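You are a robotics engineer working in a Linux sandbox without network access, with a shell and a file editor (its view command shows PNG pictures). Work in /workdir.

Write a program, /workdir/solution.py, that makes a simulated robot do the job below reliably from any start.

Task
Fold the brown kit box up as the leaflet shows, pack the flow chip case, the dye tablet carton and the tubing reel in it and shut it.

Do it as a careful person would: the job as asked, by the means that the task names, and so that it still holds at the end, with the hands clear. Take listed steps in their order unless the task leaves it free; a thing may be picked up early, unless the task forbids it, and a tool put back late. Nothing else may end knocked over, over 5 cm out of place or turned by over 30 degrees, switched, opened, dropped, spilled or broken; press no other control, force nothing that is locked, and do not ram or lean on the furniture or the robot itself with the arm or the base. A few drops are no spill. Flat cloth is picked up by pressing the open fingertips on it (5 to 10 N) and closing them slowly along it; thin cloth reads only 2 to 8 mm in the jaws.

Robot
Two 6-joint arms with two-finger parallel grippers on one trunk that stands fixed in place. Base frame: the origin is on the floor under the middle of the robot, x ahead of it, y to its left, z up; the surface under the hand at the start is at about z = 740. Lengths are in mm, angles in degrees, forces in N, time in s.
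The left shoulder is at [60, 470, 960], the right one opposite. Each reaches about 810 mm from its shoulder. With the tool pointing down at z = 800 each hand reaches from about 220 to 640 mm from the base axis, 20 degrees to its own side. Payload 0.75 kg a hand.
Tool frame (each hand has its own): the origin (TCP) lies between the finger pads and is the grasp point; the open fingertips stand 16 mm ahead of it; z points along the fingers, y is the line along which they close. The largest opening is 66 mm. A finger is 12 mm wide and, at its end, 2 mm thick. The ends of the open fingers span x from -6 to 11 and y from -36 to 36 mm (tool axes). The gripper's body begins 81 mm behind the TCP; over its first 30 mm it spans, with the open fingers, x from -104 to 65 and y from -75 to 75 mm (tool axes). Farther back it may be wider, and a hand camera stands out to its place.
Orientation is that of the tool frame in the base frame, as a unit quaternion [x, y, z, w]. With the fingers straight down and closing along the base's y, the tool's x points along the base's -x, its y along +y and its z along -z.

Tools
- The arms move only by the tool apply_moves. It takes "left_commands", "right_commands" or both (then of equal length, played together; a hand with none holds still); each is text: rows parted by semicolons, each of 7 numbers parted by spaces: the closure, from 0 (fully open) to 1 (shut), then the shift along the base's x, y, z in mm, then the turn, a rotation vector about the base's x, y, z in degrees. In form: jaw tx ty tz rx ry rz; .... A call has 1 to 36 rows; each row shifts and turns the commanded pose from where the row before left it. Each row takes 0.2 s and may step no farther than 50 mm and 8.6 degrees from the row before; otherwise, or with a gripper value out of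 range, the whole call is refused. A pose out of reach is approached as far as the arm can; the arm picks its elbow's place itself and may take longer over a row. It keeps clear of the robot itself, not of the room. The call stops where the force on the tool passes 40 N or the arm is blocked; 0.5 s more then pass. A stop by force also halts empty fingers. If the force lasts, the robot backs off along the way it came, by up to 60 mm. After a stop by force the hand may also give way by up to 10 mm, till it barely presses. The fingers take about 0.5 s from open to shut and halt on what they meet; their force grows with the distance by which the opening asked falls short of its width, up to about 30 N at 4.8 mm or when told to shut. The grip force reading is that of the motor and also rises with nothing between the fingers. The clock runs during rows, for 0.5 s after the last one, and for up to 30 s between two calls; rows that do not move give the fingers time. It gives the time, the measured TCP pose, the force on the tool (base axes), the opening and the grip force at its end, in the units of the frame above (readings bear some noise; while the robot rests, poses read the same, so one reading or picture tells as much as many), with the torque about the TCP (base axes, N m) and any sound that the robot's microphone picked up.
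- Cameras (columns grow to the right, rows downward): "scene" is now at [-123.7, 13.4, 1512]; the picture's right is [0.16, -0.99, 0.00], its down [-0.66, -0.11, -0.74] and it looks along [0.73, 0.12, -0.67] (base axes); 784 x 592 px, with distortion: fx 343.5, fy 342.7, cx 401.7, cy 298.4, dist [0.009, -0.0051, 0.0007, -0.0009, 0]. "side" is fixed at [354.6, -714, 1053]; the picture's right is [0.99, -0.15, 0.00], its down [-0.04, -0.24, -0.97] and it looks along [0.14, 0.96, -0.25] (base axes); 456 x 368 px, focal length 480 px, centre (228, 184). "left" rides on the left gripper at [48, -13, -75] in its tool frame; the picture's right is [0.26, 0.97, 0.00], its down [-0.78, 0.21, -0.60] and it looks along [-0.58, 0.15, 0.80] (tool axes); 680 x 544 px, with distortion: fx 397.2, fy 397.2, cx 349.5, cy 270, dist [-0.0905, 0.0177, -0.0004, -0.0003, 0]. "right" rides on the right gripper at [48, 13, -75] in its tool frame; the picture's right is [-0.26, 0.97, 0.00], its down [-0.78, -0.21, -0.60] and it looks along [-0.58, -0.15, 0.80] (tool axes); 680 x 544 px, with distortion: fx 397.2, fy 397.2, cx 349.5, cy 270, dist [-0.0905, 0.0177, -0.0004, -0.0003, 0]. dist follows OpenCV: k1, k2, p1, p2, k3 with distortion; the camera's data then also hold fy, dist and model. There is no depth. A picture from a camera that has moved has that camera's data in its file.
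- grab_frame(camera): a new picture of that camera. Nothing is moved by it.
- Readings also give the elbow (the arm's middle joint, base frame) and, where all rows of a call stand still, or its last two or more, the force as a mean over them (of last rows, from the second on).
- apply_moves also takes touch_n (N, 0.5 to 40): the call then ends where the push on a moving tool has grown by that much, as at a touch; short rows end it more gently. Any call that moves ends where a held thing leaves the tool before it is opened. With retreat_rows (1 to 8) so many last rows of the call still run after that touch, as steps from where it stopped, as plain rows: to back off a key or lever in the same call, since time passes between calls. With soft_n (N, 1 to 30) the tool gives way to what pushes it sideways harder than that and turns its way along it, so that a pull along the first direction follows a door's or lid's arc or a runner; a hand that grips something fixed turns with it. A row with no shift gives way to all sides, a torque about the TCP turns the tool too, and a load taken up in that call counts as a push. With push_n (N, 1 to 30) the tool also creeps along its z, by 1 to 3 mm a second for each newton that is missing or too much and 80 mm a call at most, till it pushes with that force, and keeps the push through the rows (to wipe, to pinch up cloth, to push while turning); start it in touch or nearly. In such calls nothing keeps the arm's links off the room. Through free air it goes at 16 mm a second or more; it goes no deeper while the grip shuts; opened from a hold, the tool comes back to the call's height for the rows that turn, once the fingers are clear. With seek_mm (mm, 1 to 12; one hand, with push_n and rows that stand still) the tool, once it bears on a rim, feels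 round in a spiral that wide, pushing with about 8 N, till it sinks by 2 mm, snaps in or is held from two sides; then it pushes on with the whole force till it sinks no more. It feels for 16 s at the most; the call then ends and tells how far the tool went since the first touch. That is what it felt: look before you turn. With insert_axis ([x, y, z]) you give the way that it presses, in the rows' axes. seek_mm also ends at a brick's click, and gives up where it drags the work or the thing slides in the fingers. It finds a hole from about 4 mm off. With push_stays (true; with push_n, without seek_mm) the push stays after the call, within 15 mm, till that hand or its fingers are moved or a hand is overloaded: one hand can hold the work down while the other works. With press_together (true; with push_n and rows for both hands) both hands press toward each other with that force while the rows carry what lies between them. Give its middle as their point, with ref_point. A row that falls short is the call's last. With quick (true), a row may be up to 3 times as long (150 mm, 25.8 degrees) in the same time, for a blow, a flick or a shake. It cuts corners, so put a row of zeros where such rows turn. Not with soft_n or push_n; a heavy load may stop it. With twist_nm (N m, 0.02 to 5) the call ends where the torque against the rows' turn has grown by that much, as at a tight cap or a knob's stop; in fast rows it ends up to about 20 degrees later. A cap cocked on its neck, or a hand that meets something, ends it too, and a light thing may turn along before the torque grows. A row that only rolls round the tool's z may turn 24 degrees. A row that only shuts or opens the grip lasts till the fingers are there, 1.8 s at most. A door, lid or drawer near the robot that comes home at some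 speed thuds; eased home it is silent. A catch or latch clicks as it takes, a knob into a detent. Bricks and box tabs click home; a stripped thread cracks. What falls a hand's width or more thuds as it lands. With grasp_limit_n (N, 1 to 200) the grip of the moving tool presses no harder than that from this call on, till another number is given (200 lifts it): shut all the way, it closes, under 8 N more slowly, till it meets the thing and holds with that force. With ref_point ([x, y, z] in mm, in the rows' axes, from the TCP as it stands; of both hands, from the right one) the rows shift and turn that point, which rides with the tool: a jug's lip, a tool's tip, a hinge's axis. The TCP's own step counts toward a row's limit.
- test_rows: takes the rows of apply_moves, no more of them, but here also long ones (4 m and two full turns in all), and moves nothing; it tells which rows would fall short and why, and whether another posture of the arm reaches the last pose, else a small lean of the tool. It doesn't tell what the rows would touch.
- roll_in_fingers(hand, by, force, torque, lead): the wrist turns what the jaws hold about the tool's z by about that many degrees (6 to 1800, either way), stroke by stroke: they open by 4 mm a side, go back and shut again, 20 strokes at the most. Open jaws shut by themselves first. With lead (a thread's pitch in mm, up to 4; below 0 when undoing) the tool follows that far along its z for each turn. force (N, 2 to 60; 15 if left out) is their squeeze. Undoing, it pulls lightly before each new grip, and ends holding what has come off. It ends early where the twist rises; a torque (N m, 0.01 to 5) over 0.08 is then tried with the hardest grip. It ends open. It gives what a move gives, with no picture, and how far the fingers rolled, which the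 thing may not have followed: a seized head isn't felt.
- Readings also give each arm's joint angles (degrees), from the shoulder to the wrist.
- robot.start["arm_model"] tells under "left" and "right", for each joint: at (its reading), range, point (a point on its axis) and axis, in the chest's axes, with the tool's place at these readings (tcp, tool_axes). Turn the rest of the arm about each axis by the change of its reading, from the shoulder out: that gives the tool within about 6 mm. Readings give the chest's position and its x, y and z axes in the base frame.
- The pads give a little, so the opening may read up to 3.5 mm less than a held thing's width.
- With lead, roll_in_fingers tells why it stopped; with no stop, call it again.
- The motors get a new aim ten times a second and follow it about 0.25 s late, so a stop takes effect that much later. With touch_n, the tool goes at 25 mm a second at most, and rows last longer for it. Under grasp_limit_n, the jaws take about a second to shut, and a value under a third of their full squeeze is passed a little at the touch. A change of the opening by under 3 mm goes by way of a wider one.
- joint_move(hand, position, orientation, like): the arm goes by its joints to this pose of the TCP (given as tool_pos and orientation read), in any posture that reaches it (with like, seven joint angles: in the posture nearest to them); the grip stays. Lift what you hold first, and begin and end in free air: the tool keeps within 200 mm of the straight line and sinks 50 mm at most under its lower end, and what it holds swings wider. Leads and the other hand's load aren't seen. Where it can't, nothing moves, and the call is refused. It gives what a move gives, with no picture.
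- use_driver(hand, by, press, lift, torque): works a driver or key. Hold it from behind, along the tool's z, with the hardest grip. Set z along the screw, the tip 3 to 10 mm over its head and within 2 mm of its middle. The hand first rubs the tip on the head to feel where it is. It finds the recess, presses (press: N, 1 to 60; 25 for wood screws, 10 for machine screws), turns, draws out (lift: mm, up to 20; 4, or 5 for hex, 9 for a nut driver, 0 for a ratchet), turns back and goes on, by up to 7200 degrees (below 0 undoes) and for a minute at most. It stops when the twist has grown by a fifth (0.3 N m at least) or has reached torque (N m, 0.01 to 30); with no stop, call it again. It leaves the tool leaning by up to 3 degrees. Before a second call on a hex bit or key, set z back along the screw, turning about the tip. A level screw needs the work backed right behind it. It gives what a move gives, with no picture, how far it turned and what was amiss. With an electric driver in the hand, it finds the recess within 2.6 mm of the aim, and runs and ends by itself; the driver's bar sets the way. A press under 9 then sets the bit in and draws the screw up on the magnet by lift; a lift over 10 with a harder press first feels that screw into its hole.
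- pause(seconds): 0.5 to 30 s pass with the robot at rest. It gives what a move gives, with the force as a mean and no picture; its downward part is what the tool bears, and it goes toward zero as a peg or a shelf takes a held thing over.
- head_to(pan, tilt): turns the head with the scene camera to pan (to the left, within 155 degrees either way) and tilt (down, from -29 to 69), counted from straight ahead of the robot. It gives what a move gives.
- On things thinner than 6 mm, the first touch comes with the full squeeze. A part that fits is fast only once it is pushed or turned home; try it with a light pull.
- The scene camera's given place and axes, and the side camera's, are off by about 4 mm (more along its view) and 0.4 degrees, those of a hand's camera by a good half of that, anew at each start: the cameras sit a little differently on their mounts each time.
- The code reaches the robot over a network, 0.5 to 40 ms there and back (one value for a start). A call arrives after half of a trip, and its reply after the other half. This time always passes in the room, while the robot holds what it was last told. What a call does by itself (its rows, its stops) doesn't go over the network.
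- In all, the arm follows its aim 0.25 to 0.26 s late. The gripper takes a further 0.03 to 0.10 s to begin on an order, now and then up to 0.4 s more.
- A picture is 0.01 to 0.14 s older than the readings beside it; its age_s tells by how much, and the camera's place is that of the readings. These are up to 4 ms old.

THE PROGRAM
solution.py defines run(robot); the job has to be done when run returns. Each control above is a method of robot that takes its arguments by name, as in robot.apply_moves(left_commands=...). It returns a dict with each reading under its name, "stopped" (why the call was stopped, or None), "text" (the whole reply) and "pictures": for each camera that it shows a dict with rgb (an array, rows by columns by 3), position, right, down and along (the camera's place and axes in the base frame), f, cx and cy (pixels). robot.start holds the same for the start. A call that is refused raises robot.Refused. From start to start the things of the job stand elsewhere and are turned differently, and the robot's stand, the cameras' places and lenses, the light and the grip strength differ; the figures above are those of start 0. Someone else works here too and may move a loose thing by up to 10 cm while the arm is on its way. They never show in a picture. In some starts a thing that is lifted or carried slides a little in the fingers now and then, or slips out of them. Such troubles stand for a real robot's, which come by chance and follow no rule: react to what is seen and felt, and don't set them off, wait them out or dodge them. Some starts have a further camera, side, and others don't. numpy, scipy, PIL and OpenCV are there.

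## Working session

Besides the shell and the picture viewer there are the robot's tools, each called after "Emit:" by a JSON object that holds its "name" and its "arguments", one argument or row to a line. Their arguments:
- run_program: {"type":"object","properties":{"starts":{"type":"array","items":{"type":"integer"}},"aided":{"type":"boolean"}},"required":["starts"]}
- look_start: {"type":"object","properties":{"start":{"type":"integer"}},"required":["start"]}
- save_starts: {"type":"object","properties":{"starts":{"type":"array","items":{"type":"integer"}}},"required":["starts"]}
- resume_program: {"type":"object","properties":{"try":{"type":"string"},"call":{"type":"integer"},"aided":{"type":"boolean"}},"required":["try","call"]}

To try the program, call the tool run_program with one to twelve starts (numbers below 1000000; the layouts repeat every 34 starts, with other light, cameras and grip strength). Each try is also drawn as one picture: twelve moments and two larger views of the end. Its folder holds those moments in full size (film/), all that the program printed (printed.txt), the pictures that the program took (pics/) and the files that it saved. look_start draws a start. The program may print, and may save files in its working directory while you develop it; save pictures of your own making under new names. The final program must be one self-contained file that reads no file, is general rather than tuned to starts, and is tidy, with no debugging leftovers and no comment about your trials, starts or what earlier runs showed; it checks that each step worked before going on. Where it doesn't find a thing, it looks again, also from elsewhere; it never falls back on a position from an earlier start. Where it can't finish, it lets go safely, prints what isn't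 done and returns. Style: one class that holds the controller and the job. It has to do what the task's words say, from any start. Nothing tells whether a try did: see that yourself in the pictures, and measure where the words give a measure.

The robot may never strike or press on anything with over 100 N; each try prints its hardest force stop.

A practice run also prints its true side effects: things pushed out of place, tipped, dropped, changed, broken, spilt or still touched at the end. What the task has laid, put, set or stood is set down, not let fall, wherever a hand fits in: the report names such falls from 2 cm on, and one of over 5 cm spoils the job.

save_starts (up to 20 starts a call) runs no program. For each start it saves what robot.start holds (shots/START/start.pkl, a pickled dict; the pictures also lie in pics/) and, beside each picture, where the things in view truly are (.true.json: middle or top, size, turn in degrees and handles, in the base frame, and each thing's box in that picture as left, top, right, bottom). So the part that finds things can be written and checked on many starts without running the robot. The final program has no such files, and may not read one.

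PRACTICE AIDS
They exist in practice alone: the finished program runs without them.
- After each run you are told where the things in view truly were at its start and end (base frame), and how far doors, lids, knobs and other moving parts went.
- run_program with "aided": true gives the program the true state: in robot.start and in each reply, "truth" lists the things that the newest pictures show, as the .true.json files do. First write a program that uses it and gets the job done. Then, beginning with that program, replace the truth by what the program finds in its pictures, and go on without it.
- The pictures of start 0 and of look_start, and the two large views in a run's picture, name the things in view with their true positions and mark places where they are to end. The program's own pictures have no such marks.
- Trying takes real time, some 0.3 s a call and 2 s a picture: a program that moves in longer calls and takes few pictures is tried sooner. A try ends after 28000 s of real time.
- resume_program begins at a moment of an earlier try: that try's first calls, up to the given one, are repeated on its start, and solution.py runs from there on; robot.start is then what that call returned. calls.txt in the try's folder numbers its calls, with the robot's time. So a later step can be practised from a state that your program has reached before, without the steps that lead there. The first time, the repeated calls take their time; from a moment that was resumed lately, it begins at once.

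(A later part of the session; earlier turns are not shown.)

View /tmp/m.png

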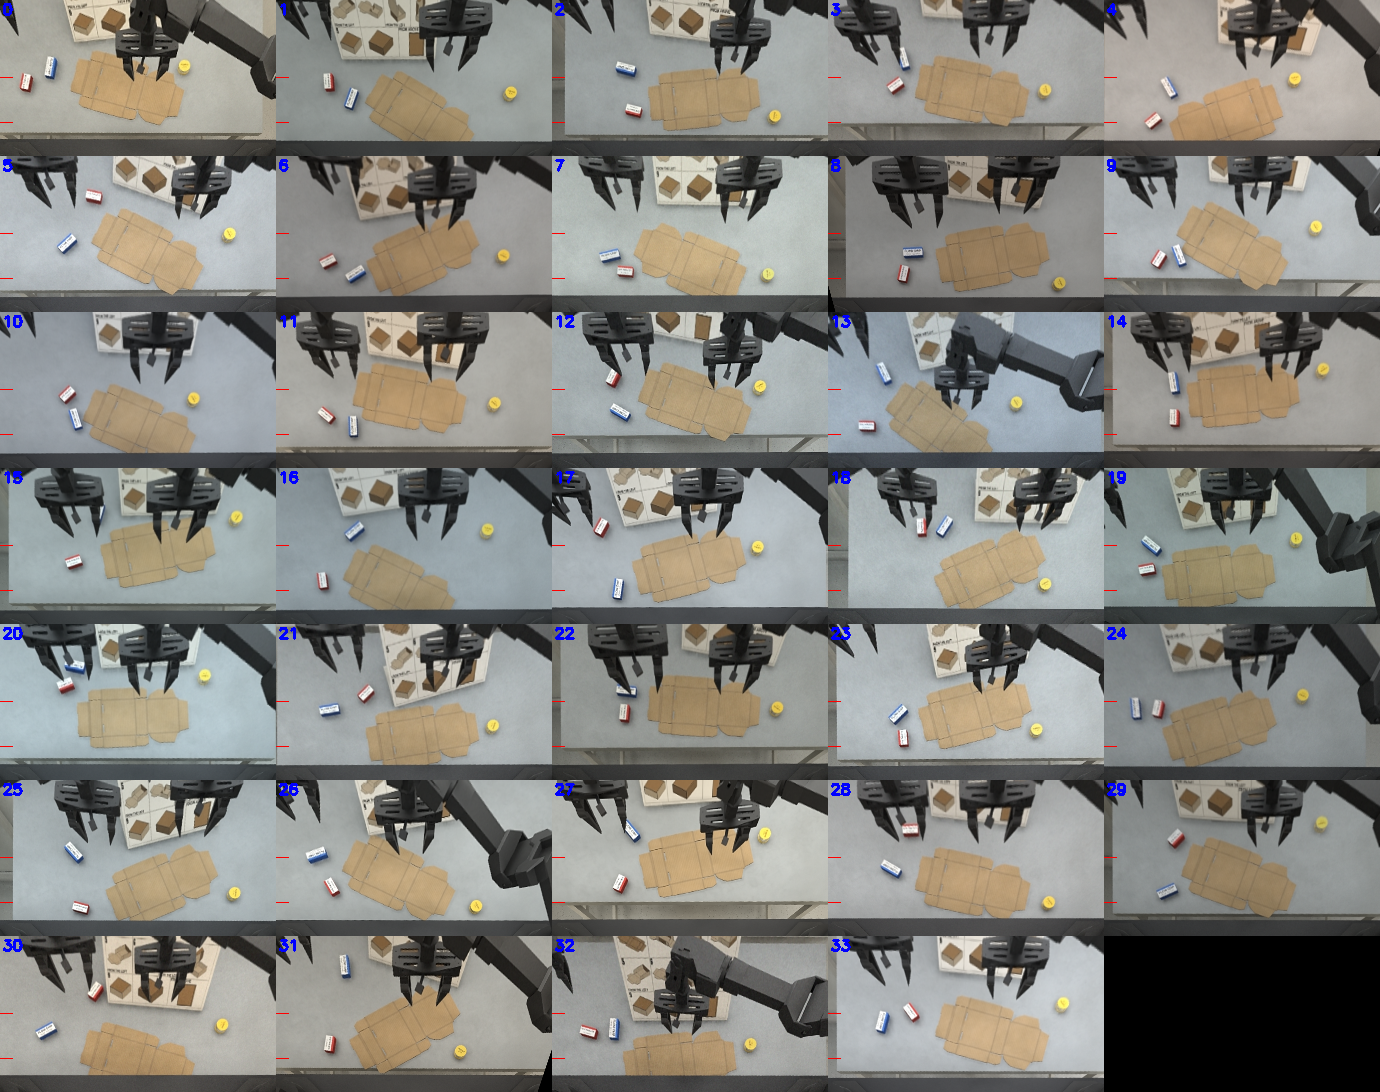

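```bash
cd /workdir && ls && wc -l dev/*.py
```

```text
a1.py
a2.py
a3.py
a4.py
a5.py
a6.py
a7.py
a8.py
build.py
cmap.py
dev
dry.py
e10.py
e11.py
e12.py
e13.py
e14.py
e15.py
e16.py
e17.py
e18.py
e19.py
e20.py
e21.py
e3.py
e4.py
e5.py
e6.py
e7.py
e8.py
e9.py
ed.py
exp1.py
exp2.py
fit.pkl
geo.py
half.py
last.sh
lg.py
lib.py
mont.py
n.sh
old
ov.py
p.py
pics
plot.py
pos.py
runs
shots
solution.py
start0
t1.py
t2.py
t3.py
t4.py
t5.py
t6.py
t7.py
t8.py
t9.py
  172 dev/ctl.py
  121 dev/dbg.py
  292 dev/job.py
  339 dev/kin.py
  179 dev/plan.py
   21 dev/util.py
  139 dev/vis.py
 1263 total
```

```bash
cd /workdir && cat dev/kin.py dev/ctl.py
```

```text
import contextlib
import functools
import itertools
import math
import pickle
import re
import time
from collections import namedtuple

import cv2
import numpy as np
from scipy.optimize import least_squares
from scipy.spatial.transform import Rotation

HANDS = ("left", "right")
SIDE = {"left": 1.0, "right": -1.0}
OTHER = {"left": "right", "right": "left"}
EX, EY, EZ = np.eye(3)
SHOULDER = {"left": np.array([60.0, 470.0, 960.0]), "right": np.array([60.0, -470.0, 960.0])}
UPPER_ARM = np.array([59.55, 0.0, 300.0])
FOREARM, WRIST_TO_TCP = 300.0, 199.8
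TIP = np.array([3.0, 0.0, 16.0])
TIP_WIDTH, TIP_THICKNESS = 9.5, 2.0
JOINT_AXES = (EZ, EY, EY, EZ, EY, EZ)
LINK_MASSES = ((1, (20, 0, 200), 0.8), (2, (0, 0, 110), 0.32), (3, (0, 0, -50), 0.41), (5, (0, 0, 83), 0.71))
OPENING = 66.0
DOWN = np.diag([-1.0, 1.0, -1.0])
JOINT_RANGE = np.array([[-170, -100, 20, -170, -100, -171], [170, 68, 170, 170, 123, 171]])
# How far each motor lags, in degrees: against its way, that per N m of load, per N m of weight, and at all times.
LEAD = np.array([[0.28, 0.1, 0.1, 0.08, 0.1, 0.25], [0, 0.105, 0.11, 0, 0, 0],
                 [0, -0.16, -0.21, -1.0, -0.5, 0], [0.0] * 6])
LEAD_SPREAD = np.array([[0.1, 0.08, 0.08, 0.04, 0.04, 0.08], [1e-3, 0.025, 0.03, 1e-3, 1e-3, 1e-3],
                        [1e-3, 0.04, 0.06, 0.5, 0.5, 1e-3], [0.06, 0.15, 0.15, 0.06, 0.06, 0.06]])
STIFFNESS = np.array([1.7, 4.4, 3.6, 1.4, 1.4, 0.3])  # N m per degree
# Likely errors of the joints' readings, the arms' stands, the three cameras' mounts and the blank's place.
ERROR_SPREAD = np.array([3.0] * 12 + [3.0, 3.0, 0.7, 0.2, 0.2] * 2 + ([2.0] * 3 + [0.25] * 3) * 2
                        + [5.0] * 3 + [0.4] * 3 + [20.0, 20.0, 3.0, 5.0])

# A waypoint: the point between the fingers' ends, the tool's axes, the opening, the force to exert and the
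# angles that the creases under the hand then have.
Way = namedtuple("Way", "p R opening force folds", defaults=(OPENING, np.zeros(3), {}))
# A working hand's path, the values that it was made from, and the path by which the other hand takes hold first.
Plan = namedtuple("Plan", "cost hand path values hold", defaults=(None,) * 4)
NOWHERE = np.zeros((0, 3))
LEANS = [(-48, 0, 48), (-48, 0, 48), (-100, 0, 100)]
# The hand from that point: how the fingers widen, their length, and the boxes of rail, bracket, camera and wrist.
FLARE, FINGER = 0.4, 97.0
HAND = np.array([[(-33, -75, -130), (27, 75, -97)], [(-107, -25, -151), (-33, 25, -100)],
                 [(27, -36, -125), (74, 36, -78)], [(-38, -35, -250), (32, 35, -130)]], float)

TABLE_Z, CARD = 740.0, 3.0
CREASE = 160.0  # N mm that it takes to fold a long crease
SIZES = {"flow chip case": np.array([84.0, 36, 18]), "dye tablet carton": np.array([66.0, 38, 19]),
         "tubing reel": np.array([50.0, 50, 19])}
OUTLINE = [(0, -182.9), (27, -182.9), (29, -185.9), (60, -185.9), (62, -182.9), (76, -182.9), (78.9, -134),
           (84, -132.7), (120.7, -132.7), (130.8, -112.5), (130.8, -73), (132.7, -73), (132.7, 73), (130.8, 73),
           (130.8, 112.6), (120.7, 132.8), (84, 132.8), (78.3, 134.2), (92.9, 140.6), (106.4, 156.1),
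           (120.2, 181.8), (120.2, 248.5), (78.9, 264.8), (79, 270.5), (72.8, 270.7), (60.6, 314.7), (0, 314.7)]
OUTLINE = np.array(OUTLINE + [(-u, v) for u, v in OUTLINE[-2:0:-1]], float)


# A panel of the blank: its parent, a point of its crease, the way it extends from there and its corners, all flat.
Panel = namedtuple("Panel", "parent crease outward corners")
PANELS = {
    "base": Panel(None, (0, 0), (0, 1), [(-81.5, -76.5), (81.5, -76.5), (81.5, 76.5), (-81.5, 76.5)]),
    "front": Panel("base", (0, -76.5), (0, -1), [(83, -76.5), (-83, -76.5), (-83, -127.6), (83, -127.6)]),
    "top": Panel("front", (0, -127.6), (0, -1), [(79, -127.6), (-79, -127.6), (-79, -134.4), (79, -134.4)]),
    "inner": Panel("top", (0, -134.4), (0, -1), [(79, -134.4), (-79, -134.4), (-76, -182.9), (76, -182.9)]),
    "back": Panel("base", (0, 76.5), (0, 1), [(-83, 76.5), (83, 76.5), (83, 127.6), (-83, 127.6)]),
    "lid": Panel("back", (0, 127.6), (0, 1), [(-78, 127.6), (78, 127.6), (78, 270.5), (-78, 270.5)]),
    "flap": Panel("lid", (0, 270.5), (0, 1), [(-72.8, 270.5), (72.8, 270.5), (60.6, 314.7), (-60.6, 314.7)]),
}
PANELS.update({
    name + mark: Panel(parent.format(mark), (s * crease[0], crease[1]), (s * outward[0], outward[1]),
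                       [(s * u, v) for u, v in corners[::s]])
    for name, parent, crease, outward, corners in (
        ("side", "base", (81.5, 0), (1, 0), [(81.5, 73), (81.5, -73), (132.7, -73), (132.7, 73)]),
        ("fear", "side{}", (107, -73.2), (0, -1),
         [(130.8, -73.2), (84, -73.2), (84, -132.7), (120.7, -132.7), (130.8, -112.5)]),
        ("bear", "side{}", (107, 73.2), (0, 1),
         [(84, 73.2), (130.8, 73.2), (130.8, 112.5), (120.7, 132.7), (84, 132.7)]),
        ("wing", "lid", (77.1, 200), (1, 0),
         [(77.1, 265.5), (77.1, 133.7), (92.9, 140.6), (106.4, 156.1), (120.2, 181.8), (120.2, 248.5)]))
    for s, mark in ((1, "+"), (-1, "-"))})


FRONT_DONE = dict.fromkeys(("side+", "side-", "fear+", "fear-", "front", "top", "inner"), 90.0)


def unit(v):
    v = np.asarray(v, float)
    return v / np.linalg.norm(v)


def turn(axis, degrees):
    return cv2.Rodrigues(unit(axis) * math.radians(degrees))[0]


def pose(R=np.eye(3), p=(0, 0, 0)):
    T = np.eye(4)
    T[:3, :3], T[:3, 3] = R, p
    return T


def inverse(T):
    return pose(T[:3, :3].T, -T[:3, :3].T @ T[:3, 3])


def carry(T, points):
    return np.asarray(points, float) @ T[:3, :3].T + T[:3, 3]


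def rotvec(R):
    return Rotation.from_matrix(R).as_rotvec(degrees=True)


def from_rotvec(v):
    return cv2.Rodrigues(np.radians(np.asarray(v, float)))[0]


def arm_frames(hand, q):
    """Frames of the six joints and of the TCP at the joint angles q."""
    frames, T = [], pose(p=SHOULDER[hand])
    for axis, offset, angle in zip(JOINT_AXES, (0 * EZ, 0 * EZ, UPPER_ARM, FOREARM * EZ, 0 * EZ, 0 * EZ), q):
        T = T @ pose(turn(axis, angle), offset)
        frames.append(T)
    return frames + [T @ pose(p=WRIST_TO_TCP * EZ)]


def arm_angles(hand, T, like=(0, 0, 0, 0, 90, 0)):
    """Joint angles that put the TCP at T, in the posture nearest to like; None beyond the reach."""
    w = T[:3, 3] - WRIST_TO_TCP * T[:3, 2] - SHOULDER[hand]
    upper, far = np.linalg.norm(UPPER_ARM), np.linalg.norm(w)
    c = (far ** 2 - upper ** 2 - FOREARM ** 2) / (2 * upper * FOREARM)
    if abs(c) > 1:
        return None
    bend, crook = math.acos(c), math.atan2(UPPER_ARM[0], UPPER_ARM[2])
    lean = math.atan2(math.hypot(w[0], w[1]), w[2]) - math.atan2(FOREARM * math.sin(bend), upper + FOREARM * c)
    q = np.degrees([math.atan2(w[1], w[0]), lean - crook, bend + crook])
    M = (turn(EZ, q[0]) @ turn(EY, q[1] + q[2])).T @ T[:3, :3]
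    wrist = np.degrees([math.atan2(M[1, 2], M[0, 2]), math.acos(np.clip(M[2, 2], -1, 1)),
                        math.atan2(M[2, 1], -M[2, 0])])
    flipped = wrap(wrist * [1, -1, 1] + [180, 0, 180])
    return np.concatenate([q, min(wrist, flipped, key=lambda a: np.abs(a[:2] - like[3:5]) @ [1, 2])])


def joint_torques(q, force=np.zeros(3)):
    """The torques, in N m, that the arm's weight and that a force at the fingers' ends put on the joints."""
    frames = np.array(arm_frames("left", q))
    axes = np.einsum("nij,nj->ni", frames[:6, :3, :3], JOINT_AXES)

    def of(link, point, load):
        return np.cross(axes, carry(frames[link], point) - frames[:6, :3, 3]) @ load * (np.arange(6) <= link) / 1000

    return sum(of(link, centre, -9.81 * mass * EZ) for link, centre, mass in LINK_MASSES), of(6, TIP, force)


def wrap(degrees):
    return (np.asarray(degrees, float) + 180) % 360 - 180


def facing(along, closing):
    """Tool axes with the fingers pointing along and closing as nearly as can be along closing."""
    z = unit(along)
    x = unit(np.cross(closing, z))
    return np.column_stack([x, np.cross(z, x), z])


def project(cam, points):
    """Pixels of points in a camera's picture."""
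    P = carry(inverse(cam["T"]), points)
    depth = np.maximum(P[..., 2], 1e-3)
    x, y = np.clip(P[..., 0] / depth, -1.6, 1.6), np.clip(P[..., 1] / depth, -1.6, 1.6)
    k1, k2, p1, p2, _ = cam["dist"]
    r = x * x + y * y
    g = 1 + k1 * r + k2 * r * r
    u = x * g + 2 * p1 * x * y + p2 * (r + 2 * x * x)
    v = y * g + p1 * (r + 2 * y * y) + 2 * p2 * x * y
    return np.stack([cam["f"] * u + cam["cx"], cam["fy"] * v + cam["cy"]], -1)


def on_level(cam, pixels, z):
    """Where the rays through these pixels meet the level plane at the height z."""
    K = np.array([[cam["f"], 0, cam["cx"]], [0, cam["fy"], cam["cy"]], [0, 0, 1]])
    xy = cv2.undistortPoints(np.asarray(pixels, float).reshape(-1, 1, 2), K, cam["dist"]).reshape(-1, 2)
    rays = np.column_stack([xy, np.ones(len(xy))]) @ cam["T"][:3, :3].T
    return cam["T"][:3, 3] + rays * ((z - cam["T"][2, 3]) / rays[:, 2:])


def nudged(T, x):
    """T shifted by x[:3] and turned by x[3:], both in its own axes."""
    return T @ pose(from_rotvec(x[3:6]), x[:3])


def difference(A, B):
    """The nudge that takes A to B."""
    D = inverse(A) @ B
    return np.concatenate([D[:3, 3], rotvec(D[:3, :3])])


def panel_frame(name, angles):
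    """The frame that takes the flat blank's points on this panel to where they are in the folded box.

    The base lies on the table, or the lid does if the angles say that the box is tipped."""
    panel = PANELS[name]
    if panel.parent is None:
        return inverse(panel_frame("lid", {**angles, "tipped": 0})) if angles.get("tipped") else np.eye(4)
    return panel_frame(panel.parent, angles) @ creased(name, angles.get(name, 0.0))


@functools.lru_cache(4000)
def creased(name, angle):
    panel = PANELS[name]
    pivot, R = np.array([*panel.crease, CARD / 2]), turn([panel.outward[1], -panel.outward[0], 0], angle)
    return pose(R, pivot - R @ pivot)


def hinge_frame(name, angles):
    """A frame on a panel's crease: x is where the unfolded panel points, y lies along the crease, z is the way it folds."""
    panel = PANELS[name]
    x = np.array([*panel.outward, 0.0])
    return panel_frame(panel.parent, angles) @ pose(np.column_stack([x, np.cross(EZ, x), EZ]), [*panel.crease, CARD / 2])


def spoke(angle):
    """The direction, in a hinge's frame, of a panel folded by this angle."""
    return np.array([math.cos(math.radians(angle)), 0.0, math.sin(math.radians(angle))])


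def steps(first, last, most):
    """From first to last in equal steps of at most this size."""
    return np.linspace(first, last, max(math.ceil(np.abs(np.subtract(last, first)).max() / most), 1) + 1)


def rim(corners, spacing):
    """Points round a polygon."""
    corners = np.asarray(corners, float)
    return np.vstack([steps(a, b, spacing)[1:] for a, b in zip(corners, np.roll(corners, -1, 0))])


def shell(low, high, spacing):
    """Points on the faces of a box."""
    grid = np.stack(np.meshgrid(*[steps(a, b, spacing) for a, b in zip(low, high)]), -1).reshape(-1, 3)
    return grid[(np.isclose(grid, low) | np.isclose(grid, high)).any(1)]


RIMS = {name: rim([(*corner, CARD / 2) for corner in panel.corners], 7) for name, panel in PANELS.items()}
HAND_SHELL = np.vstack([shell(low, high, 40) for low, high in HAND])


def finger_corners(way, depths):
    """The corners of both fingers at these distances from their ends."""
    return np.array([(sx * min(TIP_WIDTH / 2 + FLARE * d, 30), sy * (way.opening / 2 + TIP_THICKNESS + FLARE * d), -d)
                     for d in depths for sx in (-1, 1) for sy in (-1, 1)]) @ way.R.T + way.p


def hand_points(way):
    return np.vstack([HAND_SHELL @ way.R.T + way.p, finger_corners(way, (0, 25, 50, 75))])


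def clearance(way, points):
    """About how far the fingers and the rest of the hand are from the nearest of these points."""
    P = (points - way.p) @ way.R
    P = P[np.abs(P + [15, 0, 115]).max(1) < 170]
    x, y, d = np.abs(P[:, 0]), np.abs(P[:, 1]) - way.opening / 2, -P[:, 2]
    wide = (np.maximum(y - TIP_THICKNESS, x - TIP_WIDTH / 2) - FLARE * d) / math.hypot(1, FLARE)
    fingers = np.maximum.reduce([wide, -y, x - 30, -d, d - FINGER])
    beyond = np.maximum(HAND[:, :1] - P, P - HAND[:, 1:])
    body = np.linalg.norm(np.maximum(beyond, 0), axis=2) + np.minimum(beyond.max(2), 0)
    return fingers.min(initial=99), body.min(initial=99)


def short(value, wanted):
    """A penalty that is 0 from the wanted margin on, and 1 where none is left."""
    return np.sum(np.maximum(1 - np.divide(value, wanted), 0) ** 2)


def between(a, b, t):
    return Way(a.p + t * (b.p - a.p), from_rotvec(t * rotvec(b.R @ a.R.T)) @ a.R,
               a.opening + t * (b.opening - a.opening), a.force + t * (b.force - a.force))


def drawn(way, by, opening):
    """The waypoint drawn back along the fingers."""
    return Way(way.p - by * way.R[:, 2], way.R, opening, folds=way.folds)


def raised(way, by):
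    return shifted(way, by * EZ)


@functools.lru_cache(600)
def folded_rims(angles, folds):
    """Points on the edges of the panels named in folds and on those of the others, in the box's axes."""
    folds = dict(folds)
    rims = {name: carry(panel_frame(name, {**dict(angles), **folds}), RIMS[name]) for name in PANELS}
    return tuple(np.vstack([np.zeros((0, 3))] + [rims[name] for name in PANELS if (name in folds) == touched])
                 for touched in (True, False))


def jaws(H, point, face, lean, flip, opening, finger=0, force=(0, 0, 0), folds=None):
    """A waypoint in a hinge's frame, with the fingers' faces parallel to a panel that is folded by the angle face.

    The hand leans along the crease. At point ends the finger behind the fold (-1), the one ahead (1) or their middle."""
    up, ahead, tipped = spoke(face), spoke(face + 90), spoke(lean)
    R = facing(-tipped[0] * up - tipped[2] * EY, flip * ahead)
    p = point - finger * ahead * opening / 2 + up * abs(tipped[2]) * TIP_WIDTH / 2
    return Way(carry(H, p), H[:3, :3] @ R, opening, H[:3, :3] @ force, folds or {})


def lowest(way):
    """The height at which the fingers end."""
    return finger_corners(way, [0])[:, 2].min()


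def placed(T, path):
    """A path that is given in the frame T, in the base frame."""
    return [way._replace(p=carry(T, way.p), R=T[:3, :3] @ way.R, force=T[:3, :3] @ way.force) for way in path]


def shifted(way, by):
    return Way(way.p + by, way.R, way.opening, folds=way.folds)


def flat(x, y, z, yaw):
    return pose(turn(EZ, yaw), (x, y, z))


def heading(T):
    return math.degrees(math.atan2(T[1, 0], T[0, 0]))


def slack(path):
    return [way._replace(force=np.zeros(3)) for way in path]


def leaning(flip, lean_x, lean_y, twist):
    """Tool axes that point down but for a lean about the base's x and y."""
    return from_rotvec([lean_x, lean_y, 0]) @ turn(EZ, twist + 90 * flip) @ DOWN


class KitPacker:
    """Controller of the two arms, and the job."""

    def __init__(self, robot):
        self.robot = robot
        self.reply = robot.start
        self.offset = {h: np.zeros(6) for h in HANDS}
        self.stand = {h: np.eye(4) for h in HANDS}
        self.mount = {h: np.zeros(6) for h in HANDS + ("scene",)}
        self.lead = {h: LEAD.copy() for h in HANDS}
        self.lags = {h: [] for h in HANDS}
        self.command, self.aim, self.posture, self.way, self.trim = {}, {}, {}, {}, {}
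        for hand in HANDS:
            self.take_over(hand, self.reply[hand + "_opening"])
        self.box, self.angles = np.eye(4), dict.fromkeys(PANELS, 0.0)
        self.things, self.furniture = {}, shell((110, -560, 770), (180, 560, 843), 25)
        self.rng, self.clicks = np.random.default_rng(0), 0

    # ------------------------------------------------------------------ arms

    def read_pose(self, hand):
        return pose(Rotation.from_quat(self.reply[hand + "_orientation"]).as_matrix(), self.reply[hand + "_tool_pos"])

    def read_angles(self, hand):
        s = -SIDE[hand]
        told = np.delete(self.reply[hand + "_joint angles"], 2) * [s, 1, 1, s, 1, s]
        finer = arm_angles(hand, self.read_pose(hand), told)
        return finer if finer is not None and np.abs(finer - told).max() < 2 else told

    def tip(self, hand, q=None):
        """The calibrated frame midway between the ends of the fingers."""
        q = self.read_angles(hand) if q is None else q
        return self.stand[hand] @ arm_frames(hand, q + self.offset[hand])[-1] @ pose(p=TIP)

    def take_over(self, hand, opening):
        """Go on from where the hand is."""
        T = self.tip(hand)
        self.command[hand], self.posture[hand] = self.read_pose(hand), self.read_angles(hand)
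        self.aim[hand] = Way(T[:3, 3], T[:3, :3], opening)
        self.way[hand], self.trim[hand] = np.zeros(6), np.zeros(6)

    def solve(self, hand, way, like=None):
        """Motor angles for a waypoint, or None."""
        like = (0, 0, 0, 0, 90, 0) if like is None else like + self.offset[hand]
        q = arm_angles(hand, inverse(self.stand[hand]) @ pose(way.R, way.p - way.R @ TIP), like)
        if q is None:
            return None
        q = q - self.offset[hand]
        return q if np.all(q > JOINT_RANGE[0]) and np.all(q < JOINT_RANGE[1]) else None

    def rows(self, paths, pace):
        """Cut the hands' paths into rows of at most pace mm that are played together."""
        rows = {h: [] for h in paths}
        for k in range(max(map(len, paths.values()))):
            ends, count = {}, 1
            for hand, path in paths.items():
                whole = [self.aim[hand]] + list(path)
                ends[hand] = a, b = [whole[min(i, len(path))] for i in (k, k + 1)]
                count = max(count, np.linalg.norm(b.p - a.p) / pace, abs(b.opening - a.opening) / (1.5 * pace),
                            np.linalg.norm(rotvec(b.R @ a.R.T)) / min(7.0, 1 + pace / 2),
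                            np.linalg.norm(b.force - a.force) / 6)
            for hand in paths:
                rows[hand] += [between(*ends[hand], t) for t in steps(0, 1, 1.001 / count)[1:]]
        return rows

    def plan(self, paths, pace=30):
        """The commanded poses for these paths, or None if the arms cannot follow them.

        Each motor is aimed beyond its goal by what friction, the arm's weight and the force asked take up."""
        plans = {}
        for hand, rows in self.rows(paths, pace).items():
            q, sense, plans[hand] = self.posture[hand], self.way[hand], []
            for way in rows:
                goal = self.solve(hand, way, q)
                if goal is None or np.abs(goal - q).max() > 25:
                    return None
                goal = goal + self.trim[hand]
                q, sense = goal, np.clip(sense + (goal - q) / 0.05, -1, 1)
                weight, push = joint_torques(q, way.force)
                causes = [0.85 * sense, 0.85 * sense * np.abs(weight - push), weight, np.ones(6)]
                lead = (self.lead[hand] * causes).sum(0) + push / STIFFNESS
                plans[hand].append((arm_frames(hand, q + lead)[-1], way, q, sense))
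        return plans

    def spell(self, hand, plan):
        """The text of a plan's rows, which count as commanded from now on."""
        lines = []
        for T, self.aim[hand], self.posture[hand], self.way[hand] in plan:
            before = self.command[hand]
            shift, spin = T[:3, 3] - before[:3, 3], rotvec(T[:3, :3] @ before[:3, :3].T)
            shift *= 49.9 / max(np.linalg.norm(shift), 49.9)
            spin *= 8.5 / max(np.linalg.norm(spin), 8.5)
            row = np.round([1 - np.clip(self.aim[hand].opening / OPENING, 0, 1), *shift, *spin], 3)
            lines.append(" ".join(f"{v:.3f}" for v in row))
            self.command[hand] = pose(from_rotvec(row[4:]) @ before[:3, :3], before[:3, 3] + row[1:4])
        return "; ".join(lines)

    def move(self, paths, pace=30, **options):
        """Lead the hands through their waypoints. Card that slides out between the fingers does not end the move."""
        plans = self.plan(paths, pace)
        if plans is None:
            raise RuntimeError(f"no reach to {[np.round(path[-1].p).tolist() for path in paths.values()]}")
        while any(plans.values()):
            self.reply = self.robot.apply_moves(**{h + "_commands": self.spell(h, plans[h][:36]) for h in plans}, **options)
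            self.clicks += self.reply.get("heard", "").count("click")
            done, stopped = 36, self.reply["stopped"] or "out of reach" * ("out of reach" in self.reply["text"])
            if "held thing" in stopped:
                self.note('stop', stopped[:30])
                for hand in HANDS:
                    self.anchor(hand)
                count = max(map(len, plans.values()))
                done = min(int((re.findall(r"row (\d+)", stopped) or [36])[0]), count - 1)
                plans = {h: plans.get(h) or self.plan({h: [self.aim[h]]})[h] * count for h in HANDS}
            elif stopped:
                for hand in HANDS:
                    self.take_over(hand, self.aim[hand].opening)
                raise RuntimeError("a move ended early: " + stopped)
            plans = {h: plan[done:] for h, plan in plans.items()}

    def learn_lag(self, hand):
        """Refit the lead to what the motors, at rest in free air, have lagged behind their commands."""
        q, before = self.read_angles(hand), self.lead[hand].copy()
        weight = joint_torques(q)[0]
        causes = [self.way[hand], self.way[hand] * np.abs(weight), weight, np.ones(6)]
        self.lags[hand].append(causes + [arm_angles(hand, self.command[hand], q) - q])
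        seen = np.array(self.lags[hand][-40:])
        for i in range(6):
            A, prior = seen[:, :4, i], np.diag((0.2 / LEAD_SPREAD[:, i]) ** 2)
            self.lead[hand][:, i] = np.linalg.solve(A.T @ A + prior, A.T @ seen[:, 4, i] + prior @ LEAD[:, i])
        self.lead[hand][:2] = np.maximum(self.lead[hand][:2], 0)
        change = ((before - self.lead[hand]) * causes).sum(0)
        self.trim[hand], self.posture[hand] = self.trim[hand] + change, self.posture[hand] + change

    def miss(self, hand):
        return self.tip(hand)[:3, 3] - self.aim[hand].p

    def correct(self, hand, gain, most):
        """Trim the later commands, by so many degrees at most, against what the motors now lack."""
        lack = self.solve(hand, self.aim[hand], self.posture[hand]) - self.read_angles(hand)
        self.trim[hand] = np.clip(self.trim[hand] + gain * lack, -most, most)

    def reach(self, hand, path, within=1.0):
        """Move through free air, slow down and come to rest this near to the goal."""
        self.trim[hand] = np.zeros(6)
        rows = [self.aim[hand]] + self.rows({hand: path}, 40)[hand]
        self.move({hand: rows[1:-1] + [between(*rows[-2:], t) for t in (0.5, 0.8, 0.95, 1)]}, 45)
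        self.learn_lag(hand)
        for _ in range(3):
            if np.linalg.norm(self.miss(hand)) > within:
                self.correct(hand, 0.8, 1.5)
                self.move({hand: rows[-1:]})

    def follow(self, hand, path, pace, most=0.8):
        """Go from waypoint to waypoint, making up for what the card holds the hand back."""
        for way in path:
            self.move({hand: [way]}, pace)
            self.correct(hand, 0.5, most)

    @staticmethod
    def park_pose(hand):
        """Out of the way, with the hand's camera looking at the middle of the table."""
        return Way(np.array([340.0, SIDE[hand] * 350, 980]), turn(EZ, -105 * SIDE[hand]) @ DOWN)

    def anchor(self, hand):
        """Command the hand to where it is, so that later rows count from a known pose."""
        q = self.read_angles(hand)
        T = arm_frames(hand, q + self.lead[hand][2] * joint_torques(q)[0] + self.lead[hand][3])[-1]
        self.reply = self.robot.joint_move(hand=hand, position=T[:3, 3].tolist(),
                                           orientation=Rotation.from_matrix(T[:3, :3]).as_quat().tolist())
        self.command[hand], self.way[hand] = T, np.zeros(6)
```

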